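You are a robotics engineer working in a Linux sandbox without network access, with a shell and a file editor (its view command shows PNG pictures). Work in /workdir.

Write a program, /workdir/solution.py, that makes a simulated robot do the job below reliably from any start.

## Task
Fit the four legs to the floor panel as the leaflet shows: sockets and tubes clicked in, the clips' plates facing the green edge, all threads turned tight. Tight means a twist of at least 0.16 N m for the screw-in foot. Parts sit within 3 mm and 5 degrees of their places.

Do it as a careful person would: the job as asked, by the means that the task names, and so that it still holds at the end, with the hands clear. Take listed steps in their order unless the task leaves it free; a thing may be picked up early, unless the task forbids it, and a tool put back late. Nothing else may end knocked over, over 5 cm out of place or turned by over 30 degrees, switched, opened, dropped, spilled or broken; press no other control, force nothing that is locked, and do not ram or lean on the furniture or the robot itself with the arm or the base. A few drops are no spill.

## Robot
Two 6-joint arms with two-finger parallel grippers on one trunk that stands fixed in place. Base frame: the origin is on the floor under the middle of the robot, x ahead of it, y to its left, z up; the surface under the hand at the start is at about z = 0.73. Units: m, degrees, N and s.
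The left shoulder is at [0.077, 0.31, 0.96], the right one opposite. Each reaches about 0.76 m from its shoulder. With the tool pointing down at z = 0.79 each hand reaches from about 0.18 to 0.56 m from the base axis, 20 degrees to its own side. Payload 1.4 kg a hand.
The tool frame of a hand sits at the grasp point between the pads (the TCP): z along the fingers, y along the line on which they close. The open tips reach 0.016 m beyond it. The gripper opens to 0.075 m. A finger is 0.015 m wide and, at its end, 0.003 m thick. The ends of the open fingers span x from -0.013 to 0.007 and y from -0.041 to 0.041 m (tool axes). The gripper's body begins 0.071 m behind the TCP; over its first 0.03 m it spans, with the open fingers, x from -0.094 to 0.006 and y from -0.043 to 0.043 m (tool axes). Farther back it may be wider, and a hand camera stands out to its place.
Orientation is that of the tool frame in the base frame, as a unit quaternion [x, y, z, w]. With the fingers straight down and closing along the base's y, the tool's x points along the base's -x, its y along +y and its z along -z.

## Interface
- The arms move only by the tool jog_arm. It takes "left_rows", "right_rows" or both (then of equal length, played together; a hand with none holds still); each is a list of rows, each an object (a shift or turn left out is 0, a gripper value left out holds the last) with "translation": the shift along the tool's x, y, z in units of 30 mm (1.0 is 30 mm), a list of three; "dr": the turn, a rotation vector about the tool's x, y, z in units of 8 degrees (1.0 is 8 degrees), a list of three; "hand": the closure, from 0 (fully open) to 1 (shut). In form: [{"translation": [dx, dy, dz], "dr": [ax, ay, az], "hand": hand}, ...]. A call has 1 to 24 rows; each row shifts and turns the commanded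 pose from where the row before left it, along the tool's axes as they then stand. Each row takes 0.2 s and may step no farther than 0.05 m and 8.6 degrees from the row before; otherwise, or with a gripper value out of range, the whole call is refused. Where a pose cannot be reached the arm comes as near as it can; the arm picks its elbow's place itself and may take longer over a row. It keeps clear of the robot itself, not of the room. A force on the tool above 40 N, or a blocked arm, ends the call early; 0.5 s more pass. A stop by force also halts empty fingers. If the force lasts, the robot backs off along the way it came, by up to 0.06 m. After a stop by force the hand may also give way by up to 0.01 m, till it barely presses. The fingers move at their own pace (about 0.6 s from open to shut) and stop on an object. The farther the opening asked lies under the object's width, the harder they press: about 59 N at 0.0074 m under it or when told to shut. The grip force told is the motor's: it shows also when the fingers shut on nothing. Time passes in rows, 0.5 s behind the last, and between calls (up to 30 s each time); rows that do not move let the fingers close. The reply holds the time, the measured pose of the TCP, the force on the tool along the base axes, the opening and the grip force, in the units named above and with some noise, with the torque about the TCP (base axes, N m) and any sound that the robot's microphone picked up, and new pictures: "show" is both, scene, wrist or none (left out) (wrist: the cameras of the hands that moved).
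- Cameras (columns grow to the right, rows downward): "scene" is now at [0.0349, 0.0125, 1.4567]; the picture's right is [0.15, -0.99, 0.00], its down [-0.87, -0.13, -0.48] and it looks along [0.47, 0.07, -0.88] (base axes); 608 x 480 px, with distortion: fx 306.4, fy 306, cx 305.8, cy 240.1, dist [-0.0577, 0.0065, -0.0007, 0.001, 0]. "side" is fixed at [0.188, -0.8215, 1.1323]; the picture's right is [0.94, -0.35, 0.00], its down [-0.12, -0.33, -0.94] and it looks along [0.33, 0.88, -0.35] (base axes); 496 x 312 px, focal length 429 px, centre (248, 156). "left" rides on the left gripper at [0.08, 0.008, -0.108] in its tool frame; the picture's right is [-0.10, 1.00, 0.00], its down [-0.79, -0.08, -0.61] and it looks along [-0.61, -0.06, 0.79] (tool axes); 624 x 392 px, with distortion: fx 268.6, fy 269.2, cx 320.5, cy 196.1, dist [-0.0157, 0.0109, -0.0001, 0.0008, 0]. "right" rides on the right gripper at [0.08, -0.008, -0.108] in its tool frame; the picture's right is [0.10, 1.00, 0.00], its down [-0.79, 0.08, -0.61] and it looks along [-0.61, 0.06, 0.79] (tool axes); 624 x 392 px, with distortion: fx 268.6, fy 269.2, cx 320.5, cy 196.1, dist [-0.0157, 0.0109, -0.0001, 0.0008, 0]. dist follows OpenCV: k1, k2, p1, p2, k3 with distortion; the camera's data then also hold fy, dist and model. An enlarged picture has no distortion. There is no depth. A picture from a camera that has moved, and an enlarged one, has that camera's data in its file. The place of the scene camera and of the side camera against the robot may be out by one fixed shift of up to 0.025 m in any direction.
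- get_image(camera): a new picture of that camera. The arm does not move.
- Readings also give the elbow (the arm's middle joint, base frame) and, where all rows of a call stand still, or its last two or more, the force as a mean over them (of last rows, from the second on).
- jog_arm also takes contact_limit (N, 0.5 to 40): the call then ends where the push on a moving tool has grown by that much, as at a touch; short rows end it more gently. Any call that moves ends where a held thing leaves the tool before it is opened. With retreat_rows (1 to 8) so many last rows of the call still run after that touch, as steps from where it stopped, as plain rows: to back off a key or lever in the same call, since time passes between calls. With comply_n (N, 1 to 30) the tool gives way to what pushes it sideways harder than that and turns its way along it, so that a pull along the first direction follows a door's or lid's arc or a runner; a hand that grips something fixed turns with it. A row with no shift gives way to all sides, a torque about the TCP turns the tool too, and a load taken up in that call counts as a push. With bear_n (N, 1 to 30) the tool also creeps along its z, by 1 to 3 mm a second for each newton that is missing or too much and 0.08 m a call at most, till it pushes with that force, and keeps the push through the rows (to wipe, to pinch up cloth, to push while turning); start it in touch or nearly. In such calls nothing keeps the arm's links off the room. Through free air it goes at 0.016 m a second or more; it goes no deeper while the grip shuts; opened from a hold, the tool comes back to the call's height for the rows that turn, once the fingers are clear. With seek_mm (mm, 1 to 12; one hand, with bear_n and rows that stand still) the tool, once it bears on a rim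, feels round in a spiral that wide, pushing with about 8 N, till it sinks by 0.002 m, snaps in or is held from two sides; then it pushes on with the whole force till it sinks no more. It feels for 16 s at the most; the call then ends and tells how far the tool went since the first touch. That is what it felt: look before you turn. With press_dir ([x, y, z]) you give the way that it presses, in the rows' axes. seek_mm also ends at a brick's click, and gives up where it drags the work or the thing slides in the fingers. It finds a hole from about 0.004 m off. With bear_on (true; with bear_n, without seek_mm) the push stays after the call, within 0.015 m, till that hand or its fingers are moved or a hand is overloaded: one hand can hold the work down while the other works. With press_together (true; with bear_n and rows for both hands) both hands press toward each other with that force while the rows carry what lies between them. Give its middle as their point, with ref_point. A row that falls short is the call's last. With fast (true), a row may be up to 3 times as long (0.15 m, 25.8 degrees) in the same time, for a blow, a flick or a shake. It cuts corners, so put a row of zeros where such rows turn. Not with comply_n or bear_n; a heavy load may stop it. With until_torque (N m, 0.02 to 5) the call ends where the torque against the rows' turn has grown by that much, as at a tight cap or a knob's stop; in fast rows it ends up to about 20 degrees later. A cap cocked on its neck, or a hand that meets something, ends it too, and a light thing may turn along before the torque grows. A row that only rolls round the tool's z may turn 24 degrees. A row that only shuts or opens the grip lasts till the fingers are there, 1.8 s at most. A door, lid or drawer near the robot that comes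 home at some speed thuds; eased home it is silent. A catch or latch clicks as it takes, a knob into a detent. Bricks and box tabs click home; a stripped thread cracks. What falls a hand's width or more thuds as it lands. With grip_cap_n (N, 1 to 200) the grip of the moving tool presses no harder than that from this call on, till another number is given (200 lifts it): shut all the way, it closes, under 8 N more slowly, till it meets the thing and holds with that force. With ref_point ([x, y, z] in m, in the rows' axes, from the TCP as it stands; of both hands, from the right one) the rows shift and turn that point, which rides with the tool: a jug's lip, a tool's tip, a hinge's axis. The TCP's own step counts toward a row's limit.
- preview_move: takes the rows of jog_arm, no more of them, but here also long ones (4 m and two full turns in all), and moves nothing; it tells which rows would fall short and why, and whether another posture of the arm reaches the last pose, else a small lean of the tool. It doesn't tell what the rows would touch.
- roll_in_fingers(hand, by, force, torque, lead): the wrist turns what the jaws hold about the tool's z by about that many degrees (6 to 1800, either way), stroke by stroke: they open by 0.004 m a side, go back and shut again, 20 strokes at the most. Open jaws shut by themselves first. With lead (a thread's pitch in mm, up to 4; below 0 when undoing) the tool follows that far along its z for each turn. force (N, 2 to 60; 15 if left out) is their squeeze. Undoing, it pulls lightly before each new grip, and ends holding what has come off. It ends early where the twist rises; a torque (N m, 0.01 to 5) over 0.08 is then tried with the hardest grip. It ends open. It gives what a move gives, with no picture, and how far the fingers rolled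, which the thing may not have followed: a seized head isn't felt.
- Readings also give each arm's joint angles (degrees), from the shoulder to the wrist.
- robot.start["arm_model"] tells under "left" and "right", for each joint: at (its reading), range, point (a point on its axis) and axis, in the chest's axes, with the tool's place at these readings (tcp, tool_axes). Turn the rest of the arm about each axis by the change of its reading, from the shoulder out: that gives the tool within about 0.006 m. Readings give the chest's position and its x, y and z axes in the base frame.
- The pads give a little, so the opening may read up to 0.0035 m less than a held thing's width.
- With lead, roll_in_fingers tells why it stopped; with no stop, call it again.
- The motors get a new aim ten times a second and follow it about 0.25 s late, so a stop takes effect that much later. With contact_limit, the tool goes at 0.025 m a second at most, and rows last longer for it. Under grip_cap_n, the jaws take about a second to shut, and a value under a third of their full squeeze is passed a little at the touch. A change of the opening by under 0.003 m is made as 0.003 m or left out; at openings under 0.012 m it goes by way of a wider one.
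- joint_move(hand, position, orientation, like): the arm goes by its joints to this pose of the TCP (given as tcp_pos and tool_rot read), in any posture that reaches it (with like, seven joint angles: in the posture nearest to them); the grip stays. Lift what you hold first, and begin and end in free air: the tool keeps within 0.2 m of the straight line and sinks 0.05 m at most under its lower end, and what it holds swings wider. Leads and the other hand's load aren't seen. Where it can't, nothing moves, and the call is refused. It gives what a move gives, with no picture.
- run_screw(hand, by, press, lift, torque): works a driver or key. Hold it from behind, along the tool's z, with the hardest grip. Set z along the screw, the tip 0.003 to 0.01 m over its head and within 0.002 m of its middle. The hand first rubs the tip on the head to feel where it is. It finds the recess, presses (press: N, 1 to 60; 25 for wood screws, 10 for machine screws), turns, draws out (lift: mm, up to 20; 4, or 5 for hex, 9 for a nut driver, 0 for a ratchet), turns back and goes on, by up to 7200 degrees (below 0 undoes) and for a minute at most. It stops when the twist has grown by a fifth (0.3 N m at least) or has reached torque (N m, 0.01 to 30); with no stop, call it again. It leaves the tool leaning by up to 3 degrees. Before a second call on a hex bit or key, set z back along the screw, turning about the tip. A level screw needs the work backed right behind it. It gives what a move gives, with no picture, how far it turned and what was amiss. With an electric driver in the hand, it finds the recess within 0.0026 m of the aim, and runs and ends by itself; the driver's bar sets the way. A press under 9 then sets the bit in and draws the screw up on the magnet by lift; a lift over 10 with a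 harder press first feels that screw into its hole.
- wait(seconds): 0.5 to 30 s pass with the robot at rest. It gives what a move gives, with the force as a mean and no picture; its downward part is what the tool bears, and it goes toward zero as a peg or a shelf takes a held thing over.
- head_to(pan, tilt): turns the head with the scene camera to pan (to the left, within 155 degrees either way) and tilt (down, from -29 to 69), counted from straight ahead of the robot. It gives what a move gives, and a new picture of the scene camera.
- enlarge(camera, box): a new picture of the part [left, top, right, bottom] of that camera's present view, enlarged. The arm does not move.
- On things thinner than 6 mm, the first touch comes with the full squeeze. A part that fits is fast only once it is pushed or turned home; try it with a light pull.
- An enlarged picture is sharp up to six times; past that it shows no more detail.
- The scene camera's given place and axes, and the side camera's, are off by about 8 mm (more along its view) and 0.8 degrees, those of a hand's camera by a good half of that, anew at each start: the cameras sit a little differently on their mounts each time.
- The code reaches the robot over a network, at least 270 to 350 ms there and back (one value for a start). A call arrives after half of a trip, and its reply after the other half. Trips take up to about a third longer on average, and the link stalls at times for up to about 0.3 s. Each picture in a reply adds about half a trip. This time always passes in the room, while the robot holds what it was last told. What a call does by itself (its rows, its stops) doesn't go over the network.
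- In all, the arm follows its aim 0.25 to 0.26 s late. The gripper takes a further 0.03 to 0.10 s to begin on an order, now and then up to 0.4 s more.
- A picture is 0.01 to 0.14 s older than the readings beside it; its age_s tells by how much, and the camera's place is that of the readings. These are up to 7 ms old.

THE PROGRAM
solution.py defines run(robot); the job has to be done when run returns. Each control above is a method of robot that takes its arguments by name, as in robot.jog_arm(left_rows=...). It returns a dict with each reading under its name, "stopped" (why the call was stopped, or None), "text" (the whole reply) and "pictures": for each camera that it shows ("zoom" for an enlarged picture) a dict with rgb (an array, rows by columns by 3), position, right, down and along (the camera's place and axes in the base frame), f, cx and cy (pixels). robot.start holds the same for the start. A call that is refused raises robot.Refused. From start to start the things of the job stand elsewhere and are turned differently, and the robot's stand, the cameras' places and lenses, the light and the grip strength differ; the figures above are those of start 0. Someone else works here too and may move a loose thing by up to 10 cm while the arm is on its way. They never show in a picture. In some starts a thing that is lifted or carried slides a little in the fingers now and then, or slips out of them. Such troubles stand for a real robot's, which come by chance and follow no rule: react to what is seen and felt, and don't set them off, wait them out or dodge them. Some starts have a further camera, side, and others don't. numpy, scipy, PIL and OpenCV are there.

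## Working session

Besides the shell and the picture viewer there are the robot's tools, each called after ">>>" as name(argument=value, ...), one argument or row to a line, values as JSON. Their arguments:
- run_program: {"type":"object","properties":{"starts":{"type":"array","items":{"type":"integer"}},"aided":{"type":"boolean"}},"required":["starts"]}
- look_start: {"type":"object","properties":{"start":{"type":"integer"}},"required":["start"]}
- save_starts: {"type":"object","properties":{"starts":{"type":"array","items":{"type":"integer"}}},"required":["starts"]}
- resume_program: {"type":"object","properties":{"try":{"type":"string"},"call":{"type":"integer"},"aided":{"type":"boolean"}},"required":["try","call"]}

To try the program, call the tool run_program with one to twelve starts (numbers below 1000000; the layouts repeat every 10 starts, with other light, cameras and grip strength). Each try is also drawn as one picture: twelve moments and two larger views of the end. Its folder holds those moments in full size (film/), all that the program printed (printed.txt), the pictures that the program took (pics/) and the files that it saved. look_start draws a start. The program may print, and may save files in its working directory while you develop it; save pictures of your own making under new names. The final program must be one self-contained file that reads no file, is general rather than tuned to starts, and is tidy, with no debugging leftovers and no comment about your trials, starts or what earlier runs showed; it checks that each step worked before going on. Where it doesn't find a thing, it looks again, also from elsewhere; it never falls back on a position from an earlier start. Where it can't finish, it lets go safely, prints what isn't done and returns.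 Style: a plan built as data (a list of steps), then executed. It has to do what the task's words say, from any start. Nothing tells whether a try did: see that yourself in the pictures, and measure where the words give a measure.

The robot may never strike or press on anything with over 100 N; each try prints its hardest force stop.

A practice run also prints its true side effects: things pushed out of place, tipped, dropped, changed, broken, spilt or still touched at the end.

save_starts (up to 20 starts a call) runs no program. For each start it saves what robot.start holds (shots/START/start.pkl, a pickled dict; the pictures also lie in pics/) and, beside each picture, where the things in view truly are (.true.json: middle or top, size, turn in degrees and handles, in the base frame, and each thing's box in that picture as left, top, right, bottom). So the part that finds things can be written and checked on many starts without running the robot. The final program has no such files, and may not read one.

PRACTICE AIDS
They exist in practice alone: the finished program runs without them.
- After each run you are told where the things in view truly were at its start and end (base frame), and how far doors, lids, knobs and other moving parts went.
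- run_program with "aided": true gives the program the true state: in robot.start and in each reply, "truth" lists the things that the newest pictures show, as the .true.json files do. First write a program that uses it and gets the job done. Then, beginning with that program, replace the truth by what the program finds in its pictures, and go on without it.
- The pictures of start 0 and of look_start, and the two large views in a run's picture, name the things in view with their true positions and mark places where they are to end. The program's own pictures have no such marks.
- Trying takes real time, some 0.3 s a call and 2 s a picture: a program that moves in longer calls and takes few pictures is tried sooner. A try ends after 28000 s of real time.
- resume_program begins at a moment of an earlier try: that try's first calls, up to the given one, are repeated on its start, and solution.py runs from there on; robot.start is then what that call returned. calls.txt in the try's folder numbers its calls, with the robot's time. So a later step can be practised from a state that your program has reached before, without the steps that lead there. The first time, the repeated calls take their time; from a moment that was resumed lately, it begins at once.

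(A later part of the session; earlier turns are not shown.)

```bash
cd /workdir; cat src/d_world.py src/e_arm.py
```

```text
# --------------------------------------------------------------------------------------
# Keeping clear: the hand and arm as balls, the bench as boxes
# --------------------------------------------------------------------------------------

OPEN = 0.075
PAD = np.array([-3, 0, 6]) * MM                     # the point between the pads that a part's axis is put on
FINGER_BALLS = np.array([(x, r, z, r) for z, r, xs in (
    (14.5, 1.5, (-4.5, 0, 5)), (7, 2, (-10, -3, 4.5)), (-3, 2.5, (-18, -7, 4.5)), (-14, 3.5, (-25, -11, 4)),
    (-28, 6, (-33, -16, 2)), (-44, 11, (-48, -26, -3)), (-58, 12, (-80, -56, -30, -4))) for x in xs]) * MM
HAND_BALLS = np.array([(x, y, -84, 20) for x in (-76, -44, -12) for y in (-30, 0, 30)]
                      + [(-44, 0, -120, 33), (-44, 0, -165, 36), (15, 0, -130, 13), (40, 0, -130, 13),
                         (65, 0, -128, 14), (89, -8, -122, 16), (89, 8, -122, 16)]) * MM
PART_BALLS = {kind: np.array(balls) * MM for kind, balls in {
    "socket": [(0, 0, 8, 29)], "tube": [(0, 0, z, 19) for z in (12, 36, 60, 84)],
    "foot": [(0, 0, 7, 26), (0, 0, -14, 12)], "clip": [(0, 0, 9, 23), (-24, 0, 9, 23)]}.items()}


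def hand_balls(width):
    finger = FINGER_BALLS + [0, width / 2, 0, 0]
    return np.concatenate([finger, finger * [1, -1, 1, 1], HAND_BALLS])


def hand_pieces(width):
    """The fingers and the gripper's body as convex pieces in the tool's frame."""
    cuts = [corners((x0, x1), (0, thick), (z,)) * MM + EY * width / 2
            for z, x0, x1, thick in ((16, -6, 6.5, 2.5), (-13, -28, 7.5, 7), (-45, -52, 8, 22), (-66, -94, 8, 22))]
    finger = [np.concatenate(pair) for pair in zip(cuts, cuts[1:])]
    return finger + [piece * [1, -1, 1] for piece in finger] + [corners((-96, 8), (-60, 60), (-100, -60)) * MM]


def link_balls(joints):
    """Balls along the upper arm, forearm and wrist, from the joints' points (..., 6, 3)."""
    spans = ((1, 2, (0.35, 0.7, 1.0), 0.055), (2, 3, (0.25, 0.5, 0.75, 1.0), 0.045), (3, 4, (0.5,), 0.042))
    centres = [joints[..., a, :] * (1 - t) + joints[..., b, :] * t for a, b, ts, _ in spans for t in ts]
    return np.stack(centres, -2), np.array([radius for _, _, ts, radius in spans for _ in ts])


def slab(x0, x1, y0, y1, top, bottom=0.68):
    low, high = np.array([x0, y0, bottom]), np.array([x1, y1, top])
    return pose(p=(low + high) / 2), (high - low) / 2


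LEAFLET = (shift(0.212, 0.13, TABLE_TOP) @ pose(rot(EY * 27 * DEG)) @ shift(0.05, 0, 0.185), np.array([0.05, 0.27, 0.125]))
TOOL_STAND = (slab(0.224, 0.29, -0.361, -0.183, 0.795), slab(0.222, 0.276, -0.25, -0.206, 0.957),
              slab(0.239, 0.271, -0.327, -0.295, 0.927))
ROBOT_BODY = (slab(-0.17, 0.172, -0.45, 0.45, 0.86, 0.78), slab(-0.05, 0.05, -0.05, 0.05, 1.6))


@dataclass(frozen=True)
class Seat:
    """How a kind of part goes onto a leg."""
    height: float                                   # of the part's origin when it is pushed in
    tip: float                                      # z of its leading end
    depth: float                                    # how far it slides in
    carrier: str                                    # the part that it goes onto


SEATS = {"socket": Seat(0.757, -0.011, 0.011, None), "tube": Seat(0.761, 0.0, 0.022, "socket"),
         "clip": Seat(0.783, 0.0, 0.073, "tube"), "foot": Seat(0.865, -0.022, 0.013, "tube")}
ORDER = [(kind, leg) for kind in SEATS for leg in range(4) if kind != "clip" or LEG_PLACES[leg, 0] < 0]
LAST_LEG = ORDER[-1][1]
THREAD_PITCH, THREAD_TURN = 3 * MM, 1095 * DEG      # from where the foot drops in to its stop


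@dataclass(eq=False)
class Part:
    kind: str
    pose: np.ndarray
    state: str = "loose"                            # loose, held, placed (on its leg, not yet home) or fitted
    leg: int = None
    shifted: bool = False                           # whether it has been set down where there is room round it
    turned: float = 0.0                             # how far a foot has been screwed in

    @property
    def shape(self):
        return (SHAPES if self.leg is None else MOUNTED)[self.kind]

    @property
    def middle(self):
        return apply(self.pose, self.shape.middle)

    @property
    def pieces(self):
        return [apply(self.pose, piece) for piece in self.shape.pieces]


class Bench:
    """What stands round the robot, in the board's frame."""

    def __init__(self, base):
        self.parts = []
        self.panel = np.eye(4)
        self.base = base                            # the pose of the robot's base

    def move_panel(self, T):
        for part in self.parts:
            if part.leg is not None:
                part.pose = T @ inverse(self.panel) @ part.pose
        self.panel = T

    def seat(self, kind, leg):
        return self.panel @ shift(*LEG_PLACES[leg], SEATS[kind].height)

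    def on_leg(self, kind, leg):
        return next((part for part in self.parts if part.kind == kind and part.leg == leg), None)

    def loose(self, kind):
        return [part for part in self.parts if part.kind == kind and part.state == "loose"]

    def ahead(self, kind):
        """The bench as it will be when only the last part of this kind is left to fit."""
        bench = copy.copy(self)
        bench.parts = [part for part in self.parts if part.state == "loose"]
        bench.parts += [Part(k, self.seat(k, leg), "fitted", leg) for k, leg in ORDER[:ORDER.index((kind, LAST_LEG))]]
        return bench

    def fitted(self, kind, leg):
        part = self.on_leg(kind, leg)
        return part is not None and part.state == "fitted"

    def askew(self, clip):
        """How far a clip on its leg is turned from facing the green edge."""
        x = self.panel[:3, :3].T @ clip.pose[:3, 0]
        return np.arctan2(x[1], x[0])

    def looks_home(self, part, askew):
        highest = SEATS[part.kind].height + (-4.5 if part.kind == "foot" else 3) * MM
        return part.pose[2, 3] < highest and (part.kind != "clip" or abs(self.askew(part)) < askew)

    def missing(self, kind):
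        """How many parts of this kind are not accounted for."""
        return sum(k == kind for k, _ in ORDER) - sum(part.kind == kind for part in self.parts)

    def on_panel(self, part):
        x, y, _ = apply(inverse(self.panel), part.middle)
        return PANEL[0] < x < PANEL[1] and PANEL[2] < y < PANEL[3]

    def gap(self, centres, radii, skip=(), most=0.06, woodwork=True):
        """The least gap between each set of balls (..., balls, 3) and everything but the skipped parts."""
        shape = centres.shape[:-1]
        centres, radii = centres.reshape(-1, 3), np.broadcast_to(radii, shape).ravel()
        gap = np.full(len(centres), most)
        low = np.flatnonzero(centres[:, 2] - radii < 0.885 + most)
        panel, panel_half = slab(*PANEL)
        floor = [slab(*block) for block in (TABLE, BOARD, *RACKS)] + [(self.panel @ panel, panel_half)]
        lowest = low[centres[low, 2] - radii[low] < RACKS[:, 4].max() + most]
        tall = [LEAFLET, *TOOL_STAND] + [(self.base @ T, half) for T, half in ROBOT_BODY]
        for boxes, chosen, margin in ((floor if woodwork else [], lowest, 0), (tall, slice(None), 0.008)):
            for T, half in boxes:
                a, b, c = abs(T[:3, :3].T @ (centres[chosen] - T[:3, 3]).T) - half[:, None]
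                outside = np.sqrt(np.maximum(a, 0) ** 2 + np.maximum(b, 0) ** 2 + np.maximum(c, 0) ** 2)
                inside = np.minimum(np.maximum(np.maximum(a, b), c), 0)
                gap[chosen] = np.minimum(gap[chosen], outside + inside - radii[chosen] - margin)
        x, y, z = centres[low].T
        for part in self.parts:
            if part.state != "held" and part not in skip:
                px, py, pz = part.middle
                near = low[(x - px) ** 2 + (y - py) ** 2 + (z - pz) ** 2 < (part.shape.radius + most + radii[low]) ** 2]
                if len(near):
                    gap[near] = np.minimum(gap[near], part.shape.distance(apply(inverse(part.pose), centres[near])) - radii[near])
        return gap.reshape(shape).min(-1)


# --------------------------------------------------------------------------------------
# One arm: where it truly is, and how to move it
# --------------------------------------------------------------------------------------

STIFFNESS = np.array([80, 80, 80, 10, 10, 10.0])    # N m / rad
USUAL_LAG = np.array([[0.35, 1.4, 0.7, 0.7, 0.55, 0.55], [0.35, 1.05, 0.7, 0.6, 0.55, 0.55]]) * DEG     # back, forth
ROW_SHIFT, ROW_TURN = 0.048, 8.3 * DEG


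class Trouble(Exception):
    """A step went wrong; what is known of the bench may be out of date."""


class Blocked(Trouble):
    """An arm has given up pushing."""


class Calibration:
    """The true poses of the tool and its camera for given joint readings, learnt from the camera's fixes.

    The unknowns are the pose of the robot's base, an offset for each joint and the camera's mount.
    """
    PRIOR = np.concatenate([[0.015] * 3, np.array([0.5, 0.5, 1, 0.7, 1, 1, 3, 3, 3]) * DEG, [0.005] * 3, [0.45 * DEG] * 3])
    PLAY = spread(0.8 * MM, 0.2)                    # what the model leaves unexplained

    def __init__(self, side, base, mount):
        self.side, self.base, self.mount = side, base, mount
        self.x = np.zeros(18)
        self.covariance = np.diag(self.PRIOR ** 2)
        self.fixes = []
        self.mount_fix = None
        self.local = np.eye(4)

    def _tool(self, q, x):
        return nudged(self.base, x[:6]) @ forward(self.side, q + x[6:12])

    def _camera(self, q, x):
        return self._tool(q, x) @ nudged(self.mount, x[12:])

    def tool(self, q):
        return self.local @ self._tool(q, self.x)

    def camera(self, q):
        return self.local @ self._camera(q, self.x)

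    def lens(self):
        """The camera's pose in the tool's frame."""
        return nudged(self.mount, self.x[12:])

    def joints(self, T):
        q, room = solve_joints(self.side, inverse(self.local @ nudged(self.base, self.x[:6])) @ T)
        q = q - self.x[6:12]
        return q, np.minimum(room, np.minimum(q - JOINT_LOW, JOINT_HIGH - q).min(-1))

    def skeleton(self, q):
        points, _, T = chain(self.side, q + self.x[6:12])
        base = self.local @ nudged(self.base, self.x[:6])
        return apply(base, points), base @ T

    def doubt(self, q, pivot):
        """Covariance of the camera's pose, as a shift of the pivot and a turn about it."""
        camera = self._camera(q, self.x)
        J = np.stack([mismatch(camera, self._camera(q, self.x + 1e-5 * e), pivot) for e in np.eye(18)], 1) / 1e-5
        return J @ self.covariance @ J.T + self.PLAY

    def learn_mount(self, lens, covariance):
        self.mount_fix = (lens, np.linalg.cholesky(np.linalg.inv(covariance)).T)
        self._solve()

    def learn(self, q, camera, pivot, covariance):
        self.fixes = self.fixes[:6] + self.fixes[6:][-24:]
        self.fixes.append((q, camera, pivot, np.linalg.cholesky(np.linalg.inv(covariance + 3 * self.PLAY)).T))
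        self._solve()
        rest = mismatch(self._camera(q, self.x), camera, pivot)
        self.local = turned_about(np.eye(4), pivot, 3 * self.PLAY @ np.linalg.solve(3 * self.PLAY + covariance, rest))

    def _solve(self):
        fixes = [np.array(column) for column in zip(*self.fixes)]

        def errors(x):
            out = [x / self.PRIOR]
            if self.mount_fix:
                lens, weight = self.mount_fix
                out.append(weight @ mismatch(nudged(self.mount, x[12:]), lens, np.zeros(3)))
            if fixes:
                q, cameras, pivots, weights = fixes
                e = (weights @ mismatch(self._camera(q, x), cameras, pivots)[..., None])[..., 0]
                out.append((e * trust[:, None]).ravel())
            return np.concatenate(out)

        trust = np.ones(len(self.fixes))
        for _ in range(3):
            now = errors(self.x)
            J = np.stack([errors(self.x + 1e-6 * e) - now for e in np.eye(18)], 1) / 1e-6
            self.covariance = np.linalg.inv(J.T @ J)
            self.x = self.x - self.covariance @ J.T @ now
            if len(trust) > 3:
                trust = 1 / np.hypot(1, norm(errors(self.x)[-6 * len(trust):].reshape(-1, 6), axis=1) / trust / 4)


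class Arm:
    """Moves one arm. The joints are soft and stick, so each aim leads the wanted angle by the friction's lag."""

    def __init__(self, robot, side, base):
        self.robot, self.side = robot, side
        self.reply = self.q = self.width = self.picture = None
        self._read(robot.start)
        mount = inverse(forward(side, self.q)) @ stated_camera(robot.start["pictures"][side])
        self.model = Calibration(side, base, mount)
        self.aim, self.goal = self.q.copy(), self.q.copy()
        self.drag = np.zeros(6)                     # the way each joint last moved
        self.lag = USUAL_LAG.copy()
        self.load = np.zeros(6)                     # joint torques that press on the work
        self.opening = OPEN
        self.held, self.grip = None, None           # the part in the fingers and its pose in the tool's frame
        self.clicked = False                        # whether a part has been heard to snap in
        self.adrift = np.inf                        # calls since the aim was exactly the robot's commanded pose

    def _read(self, reply):
        j, m = np.radians(reply[f"{self.side}_joint angles"]), MIRROR[self.side]
        q = np.array([m * j[0], j[1], j[3], j[4], m * (j[5] - np.pi / 2), m * j[6]])
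        miss = reply[f"{self.side}_tcp_pos"] - forward(self.side, q)[:3, 3]
        q[:3] += np.linalg.lstsq(jacobian(self.side, q)[:3, :3], miss, rcond=0.02)[0]
        self.reply, self.q, self.width = reply, q, reply[f"{self.side}_width"]
        self.picture = reply.get("pictures", {}).get(self.side)

    @property
    def tool(self):
        return self.model.tool(self.q)

    @property
    def wanted(self):
        return self.model.tool(self.goal)

    def balls(self, q, width=None, loaded=True):
        """Centres and radii of the balls that make up the arm, its hand and what it holds."""
        joints, T = self.model.skeleton(q)
        hand = hand_balls(self.width if width is None else width)
        if self.held and loaded:
            part = PART_BALLS[self.held.kind]
            hand = np.concatenate([hand, np.column_stack([apply(self.grip, part[:, :3]), part[:, 3]])])
        links, radii = link_balls(joints)
        return np.concatenate([apply(T, hand[:, :3]), links], -2), np.concatenate([hand[:, 3], radii])

    def jump(self, q):
        """Goes to joint angles q by the robot's own planner; this also makes the commanded pose known again."""
        T = forward(self.side, q)
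        self._read(self.robot.joint_move(hand=self.side, position=T[:3, 3].tolist(),
                                         orientation=Rotation.from_matrix(T[:3, :3]).as_quat().tolist()))
        self._rest_at(q, adrift=0)

    def _rest_at(self, q, adrift):
        self.aim, self.goal = q.copy(), q.copy()
        self.drag, self.load, self.adrift = np.zeros(6), np.zeros(6), adrift

    def _rows(self, aims, openings):
        rows, last = [], self.aim
        for aim, opening in zip(aims, openings):
            for count in itertools.count(1):
                between_aims = np.linspace(last, aim, count + 1)
                poses = forward(self.side, between_aims)
                steps = between(poses[:-1], poses[1:])
                if norm(steps[:, :3], axis=1).max() < ROW_SHIFT and norm(steps[:, 3:], axis=1).max() < ROW_TURN:
                    break
            rows += [(a, {"translation": (s[:3] / 0.03).tolist(), "dr": (s[3:] / (8 * DEG)).tolist(),
                          "hand": float(np.clip(1 - opening / OPEN, 0, 1))}) for a, s in zip(between_aims[1:], steps)]
            last = aim
        return rows

    def send(self, aims, openings=None, show=False, **options):
        """Plays joint aims as rows. Raises Trouble, with the arm at rest, where the robot ends the call early."""
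        rows = self._rows(aims, [self.opening] * len(aims) if openings is None else openings)
        calls = np.array_split(np.arange(len(rows)), -(-len(rows) // 24))
        for call in calls:
            extra = {"show": "wrist"} if show and call is calls[-1] else {}
            reply = self.robot.jog_arm(**{f"{self.side}_rows": [rows[i][1] for i in call]}, **extra, **options)
            self._read(reply)
            self.adrift += 1
            self.aim, self.opening = rows[call[-1]][0], OPEN * (1 - rows[call[-1]][1]["hand"])
            self.clicked |= any(word in str(reply.get("heard")) for word in ("snap", "click"))
            short = [str(value) for key, value in reply.items() if "out of reach" in key]
            if reply["stopped"] or short:
                self._rest_at(self.q, adrift=np.inf)
                why = reply["stopped"] or short[0]
                raise (Blocked if "blocked" in why else Trouble)(f"the {self.side} arm stopped: {why}")

    def _weight(self, q):
        """The shoulder's friction grows with the reach."""
        reach = 0.264 * np.sin(q[1]) + 0.252 * np.sin(q[1] + q[2] - 14 * DEG)
        return np.array([1, np.clip(reach / 0.4, 0.4, 1.5), 1, 1, 1, 1])

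    def _lead(self, q):
        back, forth = self.lag * self._weight(q)
        return (forth - back) / 2 + (forth + back) / 2 * self.drag

    def aims_for(self, path, loads=None):
        """Joint aims that take the arm along a path of joint angles, with the given joint torques on the work."""
        aims = []
        for i, q in enumerate(path):
            self.drag = np.clip(self.drag + (q - self.goal) / (0.04 * DEG), -1, 1)
            self.goal = np.array(q)
            self.load = self.load if loads is None else loads[i]
            aims.append(q + self._lead(q) + self.load / STIFFNESS)
        return aims

    def follow(self, path, rest=2, **options):
        aims = self.aims_for(path)
        self.send(aims + aims[-1:] * rest, **options)

    def _learn_lag(self, before):
        """After a slow move in free air: the lag of each joint that was driven is what it still trails by."""
        for j in np.flatnonzero(abs(self.drag) == 1):
            way = int(self.drag[j] > 0)
            trail = (self.aim[j] - self.q[j]) * self.drag[j] / self._weight(self.q)[j]
            moved = (self.q[j] - before[j]) * self.drag[j] > 0.12 * DEG
            if moved or trail > self.lag[way, j]:
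                self.lag[way, j] += 0.4 * np.clip(trail - self.lag[way, j], -0.6 * DEG, 0.6 * DEG)
        self.lag = np.clip(self.lag, 0.4 * USUAL_LAG, 2 * USUAL_LAG)

    def nudge(self, step):
        """Moves the joints by a small step from where they are; those with none are left slack."""
        before = self.q
        self.goal, self.drag = self.q + step, np.sign(step)
        self.follow([self.goal])
        self._learn_lag(before)

    def line_to(self, T, step=0.012, partly=False):
        """Joint angles along the straight way from the wanted pose to pose T, or partly: as far as it can be gone."""
        start = self.wanted
        way = between(start, T)
        count = int(max(norm(way[:3]), norm(way[3:]) * 0.15) / step) + 1
        q, room = self.model.joints(np.array([nudged(start, way * (i + 1) / count) for i in range(count)]))
        if partly:
            return np.concatenate([[self.goal], q[:np.append(room > 0, False).argmin()]])
        if room.min() < 0:
            raise Trouble(f"the {self.side} arm cannot reach that far")
        return q

    def glide(self, T, step=0.012, partly=False, **options):
        self.follow(self.line_to(T, step, partly), **options)

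    def rise(self, height, **options):
        """Goes straight up, as far as it can."""
        self.glide(shift(0, 0, height) @ self.wanted, partly=True, **options)

    def draw_back(self, distance, **options):
        """Draws the hand back along its fingers, as far as it can."""
        self.glide(self.wanted @ shift(0, 0, -distance), 0.008, partly=True, **options)

    def point_jacobian(self, q, point):
        """How a point in the tool's frame moves in the board's frame with each joint (3, 6)."""
        return (apply(self.model.tool(q + 1e-5 * np.eye(6)), point) - apply(self.model.tool(q), point)).T / 1e-5

    def settle(self, T, point=PAD, within=1.5 * MM, above=0.0, tries=2):
        """Brings a point in the tool's frame to its place at pose T, in free air.

        With above, it stops that much short, so that the shoulder alone will lower it there. The big joints slip
        too far at a time, so the last of the error is taken up by the wrist. Returns the error that is left.
        """
        q, room = self.model.joints(T)
        if room < 0:
            raise Trouble(f"the {self.side} arm cannot reach that far")
        J = self.point_jacobian(q, point)
        level = (np.eye(3) - np.outer(J[:, 1] / J[2, 1], EZ))[:2] if above else np.eye(3)[:2]
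        q[1] += above / J[2, 1]
        for attempt in range(tries + 1):
            step = q - self.q
            miss, sunk, turned = level @ J @ step, J[2] @ step, norm(between(self.tool, self.model.tool(q))[3:])
            if attempt == tries or (norm(miss) < within and abs(sunk) < max(2.5 * MM, within) and turned < 1.3 * DEG):
                break
            if abs(sunk) < 2 * MM and abs(step[1:3]).max() < 1.2 * DEG and turned < 1.0 * DEG:
                step[1:3] = 0
            step *= abs(step) > np.array([0.3, 0.2, 0.3, 0, 0, 0.7]) * DEG
            step[3:5] += np.linalg.lstsq(level @ J[:, 3:5], miss - level @ J @ step, rcond=0.1)[0].clip(-DEG, DEG)
            step[3:5] *= abs(step[3:5]) * norm(J[:, 3:5], axis=0) > 0.5 * within
            self.nudge(step)
        return norm(miss)

    def lower(self, point, z):
        """Lowers a point in the tool's frame to height z by the shoulder alone, so that no other joint slips."""
        step = np.eye(6)[1] * (z - apply(self.tool, point)[2]) / self.point_jacobian(self.q, point)[2, 1]
        self.goal, self.drag = self.q.copy(), np.zeros(6)
        self.follow(self.q + np.linspace(0.25, 1, 4)[:, None] * step)

    def bearing(self, point):
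        """The joint torques with which a point in the tool's frame presses down by one newton."""
        return -self.point_jacobian(self.goal, point)[2]

    def bear(self, T, point, force):
        """Goes straight to pose T while the push at the point grows to the force."""
        path = self.line_to(T, 0.006)
        aims = self.aims_for(path, np.linspace(self.load, self.bearing(point) * force, len(path) + 1)[1:])
        self.send(aims + aims[-1:] * 2)

    def push(self, point, forces):
        """Presses down at the point with one force after the other, a row each."""
        self.send(self.aims_for([self.goal] * len(forces), np.outer(forces, self.bearing(point))))

    def twist(self):
        """The clockwise torque on what the fingers hold, from how far the joints trail; side loads are weighed out."""
        J = jacobian(self.side, self.q)
        loads = np.diag([3, 3, 3.9, 0.25, 0.25, 10]) ** 2
        friction = np.diag([0.25, 1, 0.7, 0.05, 0.05, 0.03]) ** 2
        return -np.linalg.solve(J.T @ loads @ J + friction, J.T @ loads[:, 5]) @ (STIFFNESS * (self.goal - self.q))

    def relax(self):
        """Takes all load off the joints, so that nothing springs when the fingers open."""
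        for _ in range(2 if self.load.any() else 1):
            self.load = np.zeros(6)
            self.nudge(np.zeros(6))

    def grasp(self, opening, force=200):
        """Moves the fingers, with the arm at rest."""
        self.send([self.aim] * 3, [opening] * 3, grip_cap_n=force)
```

```bash
cd /workdir; cat src/f_move.py
```

```text
# --------------------------------------------------------------------------------------
# Getting about and looking
# --------------------------------------------------------------------------------------

def park_joints(side):
    azimuth = -MIRROR[side] * 80 * DEG
    return solve_joints(side, pose(tool_axes(azimuth, 10 * DEG), ARM_BASE[side] + heading(azimuth) * 0.28 + EZ * 0.04))[0]


HEAD_LOOKS = ((0, 58), (14, 52), (-14, 64))         # pan, tilt


def gap_between(centres, radii, others, other_radii):
    gaps = norm(centres[..., :, None, :] - others[..., None, :, :], axis=-1) - radii[:, None] - other_radii
    return gaps.min((-1, -2))


class Cell:
    """The robot at its bench: both arms, the head's camera and what is known of the parts."""

    def __init__(self, robot):
        self.robot = robot
        self.arms = {side: Arm(robot, side, np.eye(4)) for side in SIDES}
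        self.bench = None
        self.head_frame = None                      # the base frame in the board's frame, as the head's camera has it
        self.random = np.random.default_rng(0)

    def other(self, arm):
        return self.arms[SIDES[arm.side == SIDES[0]]]

    # ---- ways through free air

    def _way(self, arm, corners_, width):
        """Samples a path through joint angles; returns them, the gap at each and the motion between them."""
        path = [corners_[0][None]]
        for a, b in zip(corners_, corners_[1:]):
            path.append(np.linspace(a, b, int(abs(b - a).max() / (5 * DEG)) + 3)[1:])
        path = np.concatenate(path)
        centres, radii = arm.balls(path, width)
        gaps = self.bench.gap(centres, radii)
        others, other_radii = self.other(arm).balls(self.other(arm).q)
        if norm(centres[:, -10:, None] - others[-10:], axis=-1).min() < 0.45:
            gaps = np.minimum(gaps, gap_between(centres, radii, others, other_radii))
        return path, gaps, norm(np.diff(centres, axis=0), axis=-1).max(1)

    def route(self, arm, q, width):
        """The quickest clear path to joint angles q, in rows that are the shorter the closer things are."""
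        def raised(joints):
            T = arm.model.tool(joints)
            inward = unit((apply(arm.model.base, ARM_BASE[arm.side]) - T[:3, 3]) * [1, 1, 0])
            moves = [EZ * 0.05, EZ * 0.11, EZ * 0.05 + inward * 0.04, EZ * 0.12 + inward * 0.07, -T[:3, 2] * 0.07]
            options, room = arm.model.joints(pose(p=np.array(moves)) @ T)
            return [[]] + [[option] for option in options[room > 3 * DEG]]

        ups, downs = raised(arm.goal), raised(q)
        high = np.array([(arm.goal[0] + q[0]) / 2, 5 * DEG, 85 * DEG, 55 * DEG, 0, (arm.goal[5] + q[5]) / 2])
        rounds = [[[]], [a + b for a, b in zip(ups[1:], downs[1:])], [a + b for a in ups for b in downs],
                  [a + [high] + b for a in ups for b in downs]]
        best = (np.inf, None, None, 0)
        for vias in rounds:
            for via in vias:
                path, gaps, moves = self._way(arm, [arm.goal, *via, q], width)
                travelled = np.concatenate([[0], np.cumsum(moves)])
                needed = np.minimum(np.minimum(gaps[0] + 0.25 * travelled, gaps[-1] + 0.25 * (travelled[-1] - travelled)), 0.02)
                lack = max(0, (needed - 3 * MM - gaps).max())
                times = np.concatenate([[0], np.cumsum(moves / np.clip(np.minimum(gaps[1:], gaps[:-1]), 0.012, 0.055))])
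                cost = times[-1] + 3000 * lack
                if cost < best[0] and (lack == 0 or gaps[1:-1].min() > min(gaps[0], gaps[-1], 6 * MM) - MM):
                    best = (cost, path, times, lack)
            if best[1] is not None and best[3] == 0:
                break
        _, path, times, _ = best
        if path is None:
            raise Trouble(f"no clear way for the {arm.side} arm")
        ticks = np.linspace(0, times[-1], int(times[-1]) + 2)
        ticks = np.concatenate([ticks[1:-1], [ticks[-1] - 0.3 * ticks[1]], ticks[-1:]])
        return np.stack([np.interp(ticks, times, column) for column in path.T], 1)

    def travel(self, arm, q, opening=None, **options):
        if abs(q - arm.goal).max() > 20 * DEG:
            arm.model.local = np.eye(4)
        path = self.route(arm, q, None if opening is None else max(arm.width, opening))
        arm.opening = arm.opening if opening is None else opening
        arm.follow(path, **options)

    def travel_to(self, arm, T, **options):
        self.park(self.other(arm))
        q, room = arm.model.joints(T)
        if room < 0:
            raise Trouble(f"the {arm.side} arm cannot reach that far")
        self.travel(arm, q, **options)

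    def park(self, arm):
        q = park_joints(arm.side)
        if abs(arm.goal - q).max() > DEG:
            self.travel(arm, q, rest=0)
        if arm.adrift:
            arm.jump(q)

    # ---- the hands' cameras

    def hide_hand(self, view, arm):
        """Hides the hand that carries the view's camera."""
        tool = view.camera @ inverse(arm.model.lens())
        view.hide([apply(tool, piece) for piece in hand_pieces(arm.width)], int(view.focal[0] / 130) + 1)
        return view

    def hide_parts(self, view, keep=(), within=np.inf):
        """Hides the parts that are within so far of the camera, but for those to keep."""
        for part in self.bench.parts:
            ahead = (part.middle - view.eye) @ view.camera[:3, 2]
            if part not in keep and ahead > 0.05 and norm(part.middle - view.eye) < within:
                view.hide(part.pieces, int(view.focal[0] * (3 if part.state == "held" else 1.5) * MM / ahead) + 1)
        return view

    def wrist_view(self, arm):
        if arm.picture is None:
            arm.send([arm.aim] * 2, show=True)
        if arm.held and arm.held.state == "held":
            arm.held.pose = arm.tool @ arm.grip
        return self.hide_hand(View(arm.picture, arm.model.camera(arm.q)), arm)

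    def close_view(self, arm, part):
        """An enlarged picture of a part from the hand's camera."""
        view = self.wrist_view(arm)
        pixels = view.project(apply(part.pose, part.shape.points))
        low, high = pixels.min(0), pixels.max(0)
        half = view.size * np.clip(((high - low) / view.size).max() * 1.5, 1 / 6, 1) / 2
        middle = np.clip((low + high) / 2, half, view.size - half)
        box = np.round(np.concatenate([middle - half, middle + half])).astype(int).tolist()
        return self.hide_hand(View(self.robot.enlarge(camera=arm.side, box=box)["pictures"]["zoom"], view.camera), arm)

    def fix_mount(self, arm):
        """Finds the camera's true place on the hand from the outline of the open fingers."""
        view = View(arm.picture, arm.model.mount)
        fits = [fit(Fingers(arm.width), view, pose(p=view.camera[:3, 2] * depth), spread(0.005, 0.45), (16, 10, 6, 3, 2),
                    pivot=view.eye, in_pixels=True, expected=np.eye(4)) for depth in (0, -0.008, 0.008)]
        best = max(fits, key=lambda found: found.edges.support)
        if best.edges.support > 0.72:
            arm.model.learn_mount(inverse(best.pose) @ arm.model.mount, spread(0.4 * MM, 3.0))
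        return best.edges.support > 0.72

    def fix(self, arm, leg=None):
        """Corrects where the hand is from the woodwork in its picture, and from what stands on the given leg.

        Returns whether that worked.
        """
        bench, view = self.bench, self.wrist_view(arm)
        pivot = apply(arm.tool, EZ * 0.04)
        doubt = arm.model.doubt(arm.q, pivot)
        size = np.sqrt(np.trace(doubt[:3, :3])) + 0.15 * np.sqrt(np.trace(doubt[3:, 3:]))
        standing = [part for part in bench.parts if part.leg == leg and part.state == "fitted" and part.kind in ("socket", "tube")]
        landmarks = []
        if standing:
            own_view = self.hide_parts(view.copy(), standing, norm(standing[0].middle - view.eye) + 0.01)
            landmarks = [(own_view, LEG if len(standing) > 1 else SHAPES["socket"], shift(*LEG_PLACES[leg], PANEL_TOP))]
        self.hide_parts(view)
        near, wide = (8, 5, 3, 2), (16, 12, 8, 5, 3, 2)
        for far_off, play, reaches in ((size > 0.012, 0.5 * MM, wide if size > 0.005 else near), (False, 4 * MM, wide), (True, 4 * MM, wide)):
            trial = view.copy()
            if far_off:
                doubt = doubt + spread(0.007, 1)
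                search_camera(trial, bench.panel, pivot, np.sqrt(doubt[0, 0]), np.sqrt(doubt[3, 3]) / DEG)
            panel, covariance, fixed, top = locate_camera(trial, bench.panel, pivot, 4 * doubt + spread(0.002, 0.5), play, reaches, landmarks)
            hits = np.concatenate([fixed.hit, top.hit])
            enough = hits.sum() > 30 or (hits.sum() > 11 and hits.mean() > 0.8 and reaches is near)
            if enough and all(len(edges.hit) < 25 or edges.support > 0.45 for edges in (fixed, top)):
                arm.model.learn(arm.q, trial.camera, pivot, covariance)
                bench.move_panel(panel)
                return True
        return False

    def sight(self, arm, part):
        """Finds a part's exact pose with the hand's camera. Returns whether it is about where it was thought to be."""
        loose, view = part.leg is None, self.close_view(arm, part)
        carriers = [self.bench.on_leg(kind, part.leg) for kind in ("socket", "tube") if not loose]
        self.hide_parts(view, [part, *carriers], norm(part.middle - view.eye))
        if not loose and len(Edges(view, part.shape, part.pose, MM).hit) < 35:      # hidden by what is above it
            return True
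        if loose:
            doubt = spread([0.003, 0.003, 0.002], [3, 3, 10])
            steps = [(x, y, 0, 0, 0, turn * DEG) for x, y, turn in corners((-0.007, 0, 0.007), (-0.007, 0, 0.007), (-12, 0, 12))]
        else:
            doubt = spread([0.0015, 0.0015, 0.003], [2, 2, 6])
            steps = [(0, 0, z, 0, 0, turn * DEG) for z in (-0.006, 0, 0.006) for turn in range(-24, 25, 12)]
        found = fit_widely(part.shape, view, part.pose, doubt, apply(part.pose, part.shape.middle * loose), steps)
        if part.kind == "tube" and loose:
            turned = fit(part.shape, view, found.pose @ END_FOR_END, doubt, CLOSE_REACHES[2:])
            if turned.edges.share(CREASE, STRIPE) > found.edges.share(CREASE, STRIPE) + 0.15:
                found = turned
        if found.edges.support < 0.45:
            return False
        slide = rested(part.shape, found.pose, view.eye, self.bench.panel) @ inverse(found.pose)
        if loose and 1.5 * MM < norm(slide[:3, 3]) < 7 * MM:     # it does lie on the woodwork, so the hand is that far off
            found.pose, arm.model.local = slide @ found.pose, slide @ arm.model.local
        change, part.pose = mismatch(part.pose, found.pose, part.middle), found.pose
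        return norm(change[:3]) < 0.009 and norm(change[3:]) < 12 * DEG

    def look_in_hand(self, arm):
        """Finds how the held part lies in the fingers. Returns how far its leading end has shifted."""
        part, before = arm.held, arm.grip
        view = self.close_view(arm, part)
        view.camera = arm.model.lens()
        slides = [(x, 0, z, 0, turn * DEG, 0) for x, z, turn in corners((-0.006, 0, 0.006), (-0.006, 0, 0.006), range(-24, 25, 12))]
        found = fit_widely(part.shape, view, before, spread([0.003, 0.001, 0.003], [1.5, 5, 3]), PAD, slides)
        if found.edges.support < 0.4:
            raise Trouble(f"the {part.kind} is not to be made out in the fingers")
        arm.grip = found.pose
        tip = EZ * SEATS[part.kind].tip
        return norm(apply(arm.grip, tip) - apply(before, tip))

    def look_down(self, arm, x, y, lean=0, turn=0, tilt=0, reach=None):
        """Holds the open hand over the bench, toward the place x, y, and takes a picture. Returns whether it can."""
        shoulder = apply(arm.model.base, ARM_BASE[arm.side])
        toward, m = np.array([x, y]) - shoulder[:2], -MIRROR[arm.side]
        azimuth = np.arctan2(toward[1], toward[0])
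        axes = tool_axes(azimuth, lean * DEG) @ rot(EX * m * tilt * DEG) @ rot(EZ * m * turn * DEG)
        place = shoulder + heading(azimuth) * (reach or np.clip(norm(toward), 0.3, 0.45)) - EZ * 0.025
        if arm.model.joints(pose(axes, place))[1] < 2 * DEG:
            return False
        self.travel_to(arm, pose(axes, place), opening=OPEN, show=True, rest=3)
        return True

    def calibrate(self, arm):
        """Shows the board to the hand's camera from several postures."""
        mounted = False
        for y, reach, lean, turn, tilt in ((0.2, 0.37, 0, 0, 0), (0.05, 0.42, 5, -60, 20), (0.25, 0.40, 5, 60, -15),
                                           (0.05, 0.48, 25, 0, 0), (0.3, 0.36, -10, -20, 10), (0.15, 0.4, 0, 30, 0)):
            if (not mounted or len(arm.model.fixes) < 4) and self.look_down(arm, 0, -MIRROR[arm.side] * y, lean, turn, tilt, reach):
                mounted = mounted or self.fix_mount(arm)
                self.fix(arm)
        if len(arm.model.fixes) < 2:
            raise Trouble(f"the {arm.side} hand's camera cannot make out the board")
        self.bench.base = nudged(arm.model.base, arm.model.x[:6])

    # ---- the head's camera

    def find_board(self):
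        for side, arm in self.arms.items():
            arm.jump(park_joints(side))
        for pan, tilt in HEAD_LOOKS:
            picture = self.robot.head_to(pan=pan, tilt=tilt)["pictures"]["scene"]
            view = View(picture, stated_camera(picture))
            board = search_board(view)
            if board is None:
                continue
            view.camera = inverse(board) @ view.camera
            if locate_camera(view, np.eye(4), EZ * 0.75, spread(0.02, 2), 0.002, (5, 3, 2))[2].support > 0.35:
                self.head_frame = view.camera @ inverse(stated_camera(picture))
                board = inverse(self.head_frame)
                base = inverse(pose(rot(EZ * np.arctan2(board[1, 0], board[0, 0])), apply(board, EZ * 0.75) * [1, 1, 0]))
                self.bench = Bench(base)
                for arm in self.arms.values():
                    arm.model.base = base
                return
        raise Trouble("the kit's board is not to be seen")

    def head_view(self, pan, tilt):
        """A sharp view of the whole bench, put together from enlarged pictures; it also tells where the panel lies."""
        bench, picture = self.bench, self.robot.head_to(pan=pan, tilt=tilt)["pictures"]["scene"]
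        overview = View(picture, self.head_frame @ stated_camera(picture))
        locate_camera(overview, bench.panel, EZ * 0.75, spread(0.008, 1), 0.002, (6, 4, 3, 2))
        zone = overview.project(corners((TABLE[0], 0.235), TABLE[2:4], (TABLE_TOP, 0.775)))
        low, high = np.maximum(zone.min(0), 0), np.minimum(zone.max(0), overview.size)
        size = overview.size / 4.8
        xs, ys = (np.linspace(a, b - n, int(np.ceil((b - a - 8) / (n - 8)))) for a, b, n in zip(low, high, size))
        boxes = [np.round([x, y, x + size[0], y + size[1]]).astype(int).tolist() for x, y in itertools.product(xs, ys)]
        view = stitched(overview, [self.robot.enlarge(camera="scene", box=box)["pictures"]["zoom"] for box in boxes])
        for start in (bench.panel, search_panel(view)):
            trial = self.hide_parts(view.copy())
            panel, _, fixed, top = locate_camera(trial, start, EZ * 0.75, spread(0.004, 0.4), 0.006, (18, 10, 6, 3, 2))
            if min(fixed.support, top.support) > 0.45:
                bench.move_panel(panel)
                return view.copy(camera=trial.camera)
        raise Trouble("the panel is not to be made out")

    # ---- taking stock

    def check_legs(self, view):
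        """Sees what is on each leg, save for sockets and tubes that have clicked in."""
        bench, finder = self.bench, Finder(view.copy(), self.bench.panel)
        for kind, leg in reversed(ORDER):
            part, carrier = bench.on_leg(kind, leg), SEATS[kind].carrier
            if (carrier is None or bench.fitted(carrier, leg)) and not (kind in ("socket", "tube") and bench.fitted(kind, leg)):
                guess = finder.seated(kind, bench.seat(kind, leg))
                if guess.score > (0.45 if part else 0.6):
                    if part is None:
                        part = Part(kind, guess.pose, "placed", leg)
                        bench.parts.append(part)
                    part.pose = guess.pose
                    part.state = part.state if bench.looks_home(part, 3 * DEG) else "placed"
                elif part and part.state != "fitted":
                    bench.parts.remove(part)
            if bench.on_leg(kind, leg):
                finder.claim(SHAPES[kind], bench.on_leg(kind, leg).pose)

    def search(self, view, last_seen=()):
        """Adds the parts that are missing and show in the view, looking first where some were last seen."""
        finder = Finder(view, self.bench.panel)
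        for part in self.bench.parts:
            if (part.middle - view.eye) @ view.camera[:3, 2] > 0.05:
                finder.claim(part.shape, part.pose)
        for guess in sorted(finder.search([Guess(part.kind, part.pose, False) for part in last_seen]), key=lambda g: -g.score):
            if self.bench.missing(guess.kind) > 0:
                self.bench.parts.append(Part(guess.kind, guess.pose))

    def survey(self):
        """Takes stock of the bench anew with the head's camera, turning the head for what is missing."""
        bench, seen = self.bench, False
        for arm in self.arms.values():
            self.park(arm)
        for pan, tilt in HEAD_LOOKS:
            if not seen or any(bench.missing(kind) > 0 for kind in SEATS):
                try:
                    view = self.head_view(pan, tilt)
                except Trouble:
                    continue
                last_seen = [] if seen else [part for part in bench.parts if part.state == "loose"]
                if not seen:
                    bench.parts = [part for part in bench.parts if part.state != "loose"]
                    self.check_legs(view)
                self.search(view, last_seen)
                seen = True
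        if not seen:
            raise Trouble("the panel is not to be made out")

    def sweep(self, kind):
        """Looks for a missing part from close by, with the hands' cameras."""
        for arm, y, (x, lean) in itertools.product(self.arms.values(), (0.08, 0.28, 0.48), ((-0.2, -15), (0.05, 5))):
            if not self.bench.loose(kind) and self.look_down(arm, x, -MIRROR[arm.side] * y, lean):
                self.fix(arm)
                self.search(self.wrist_view(arm))
```

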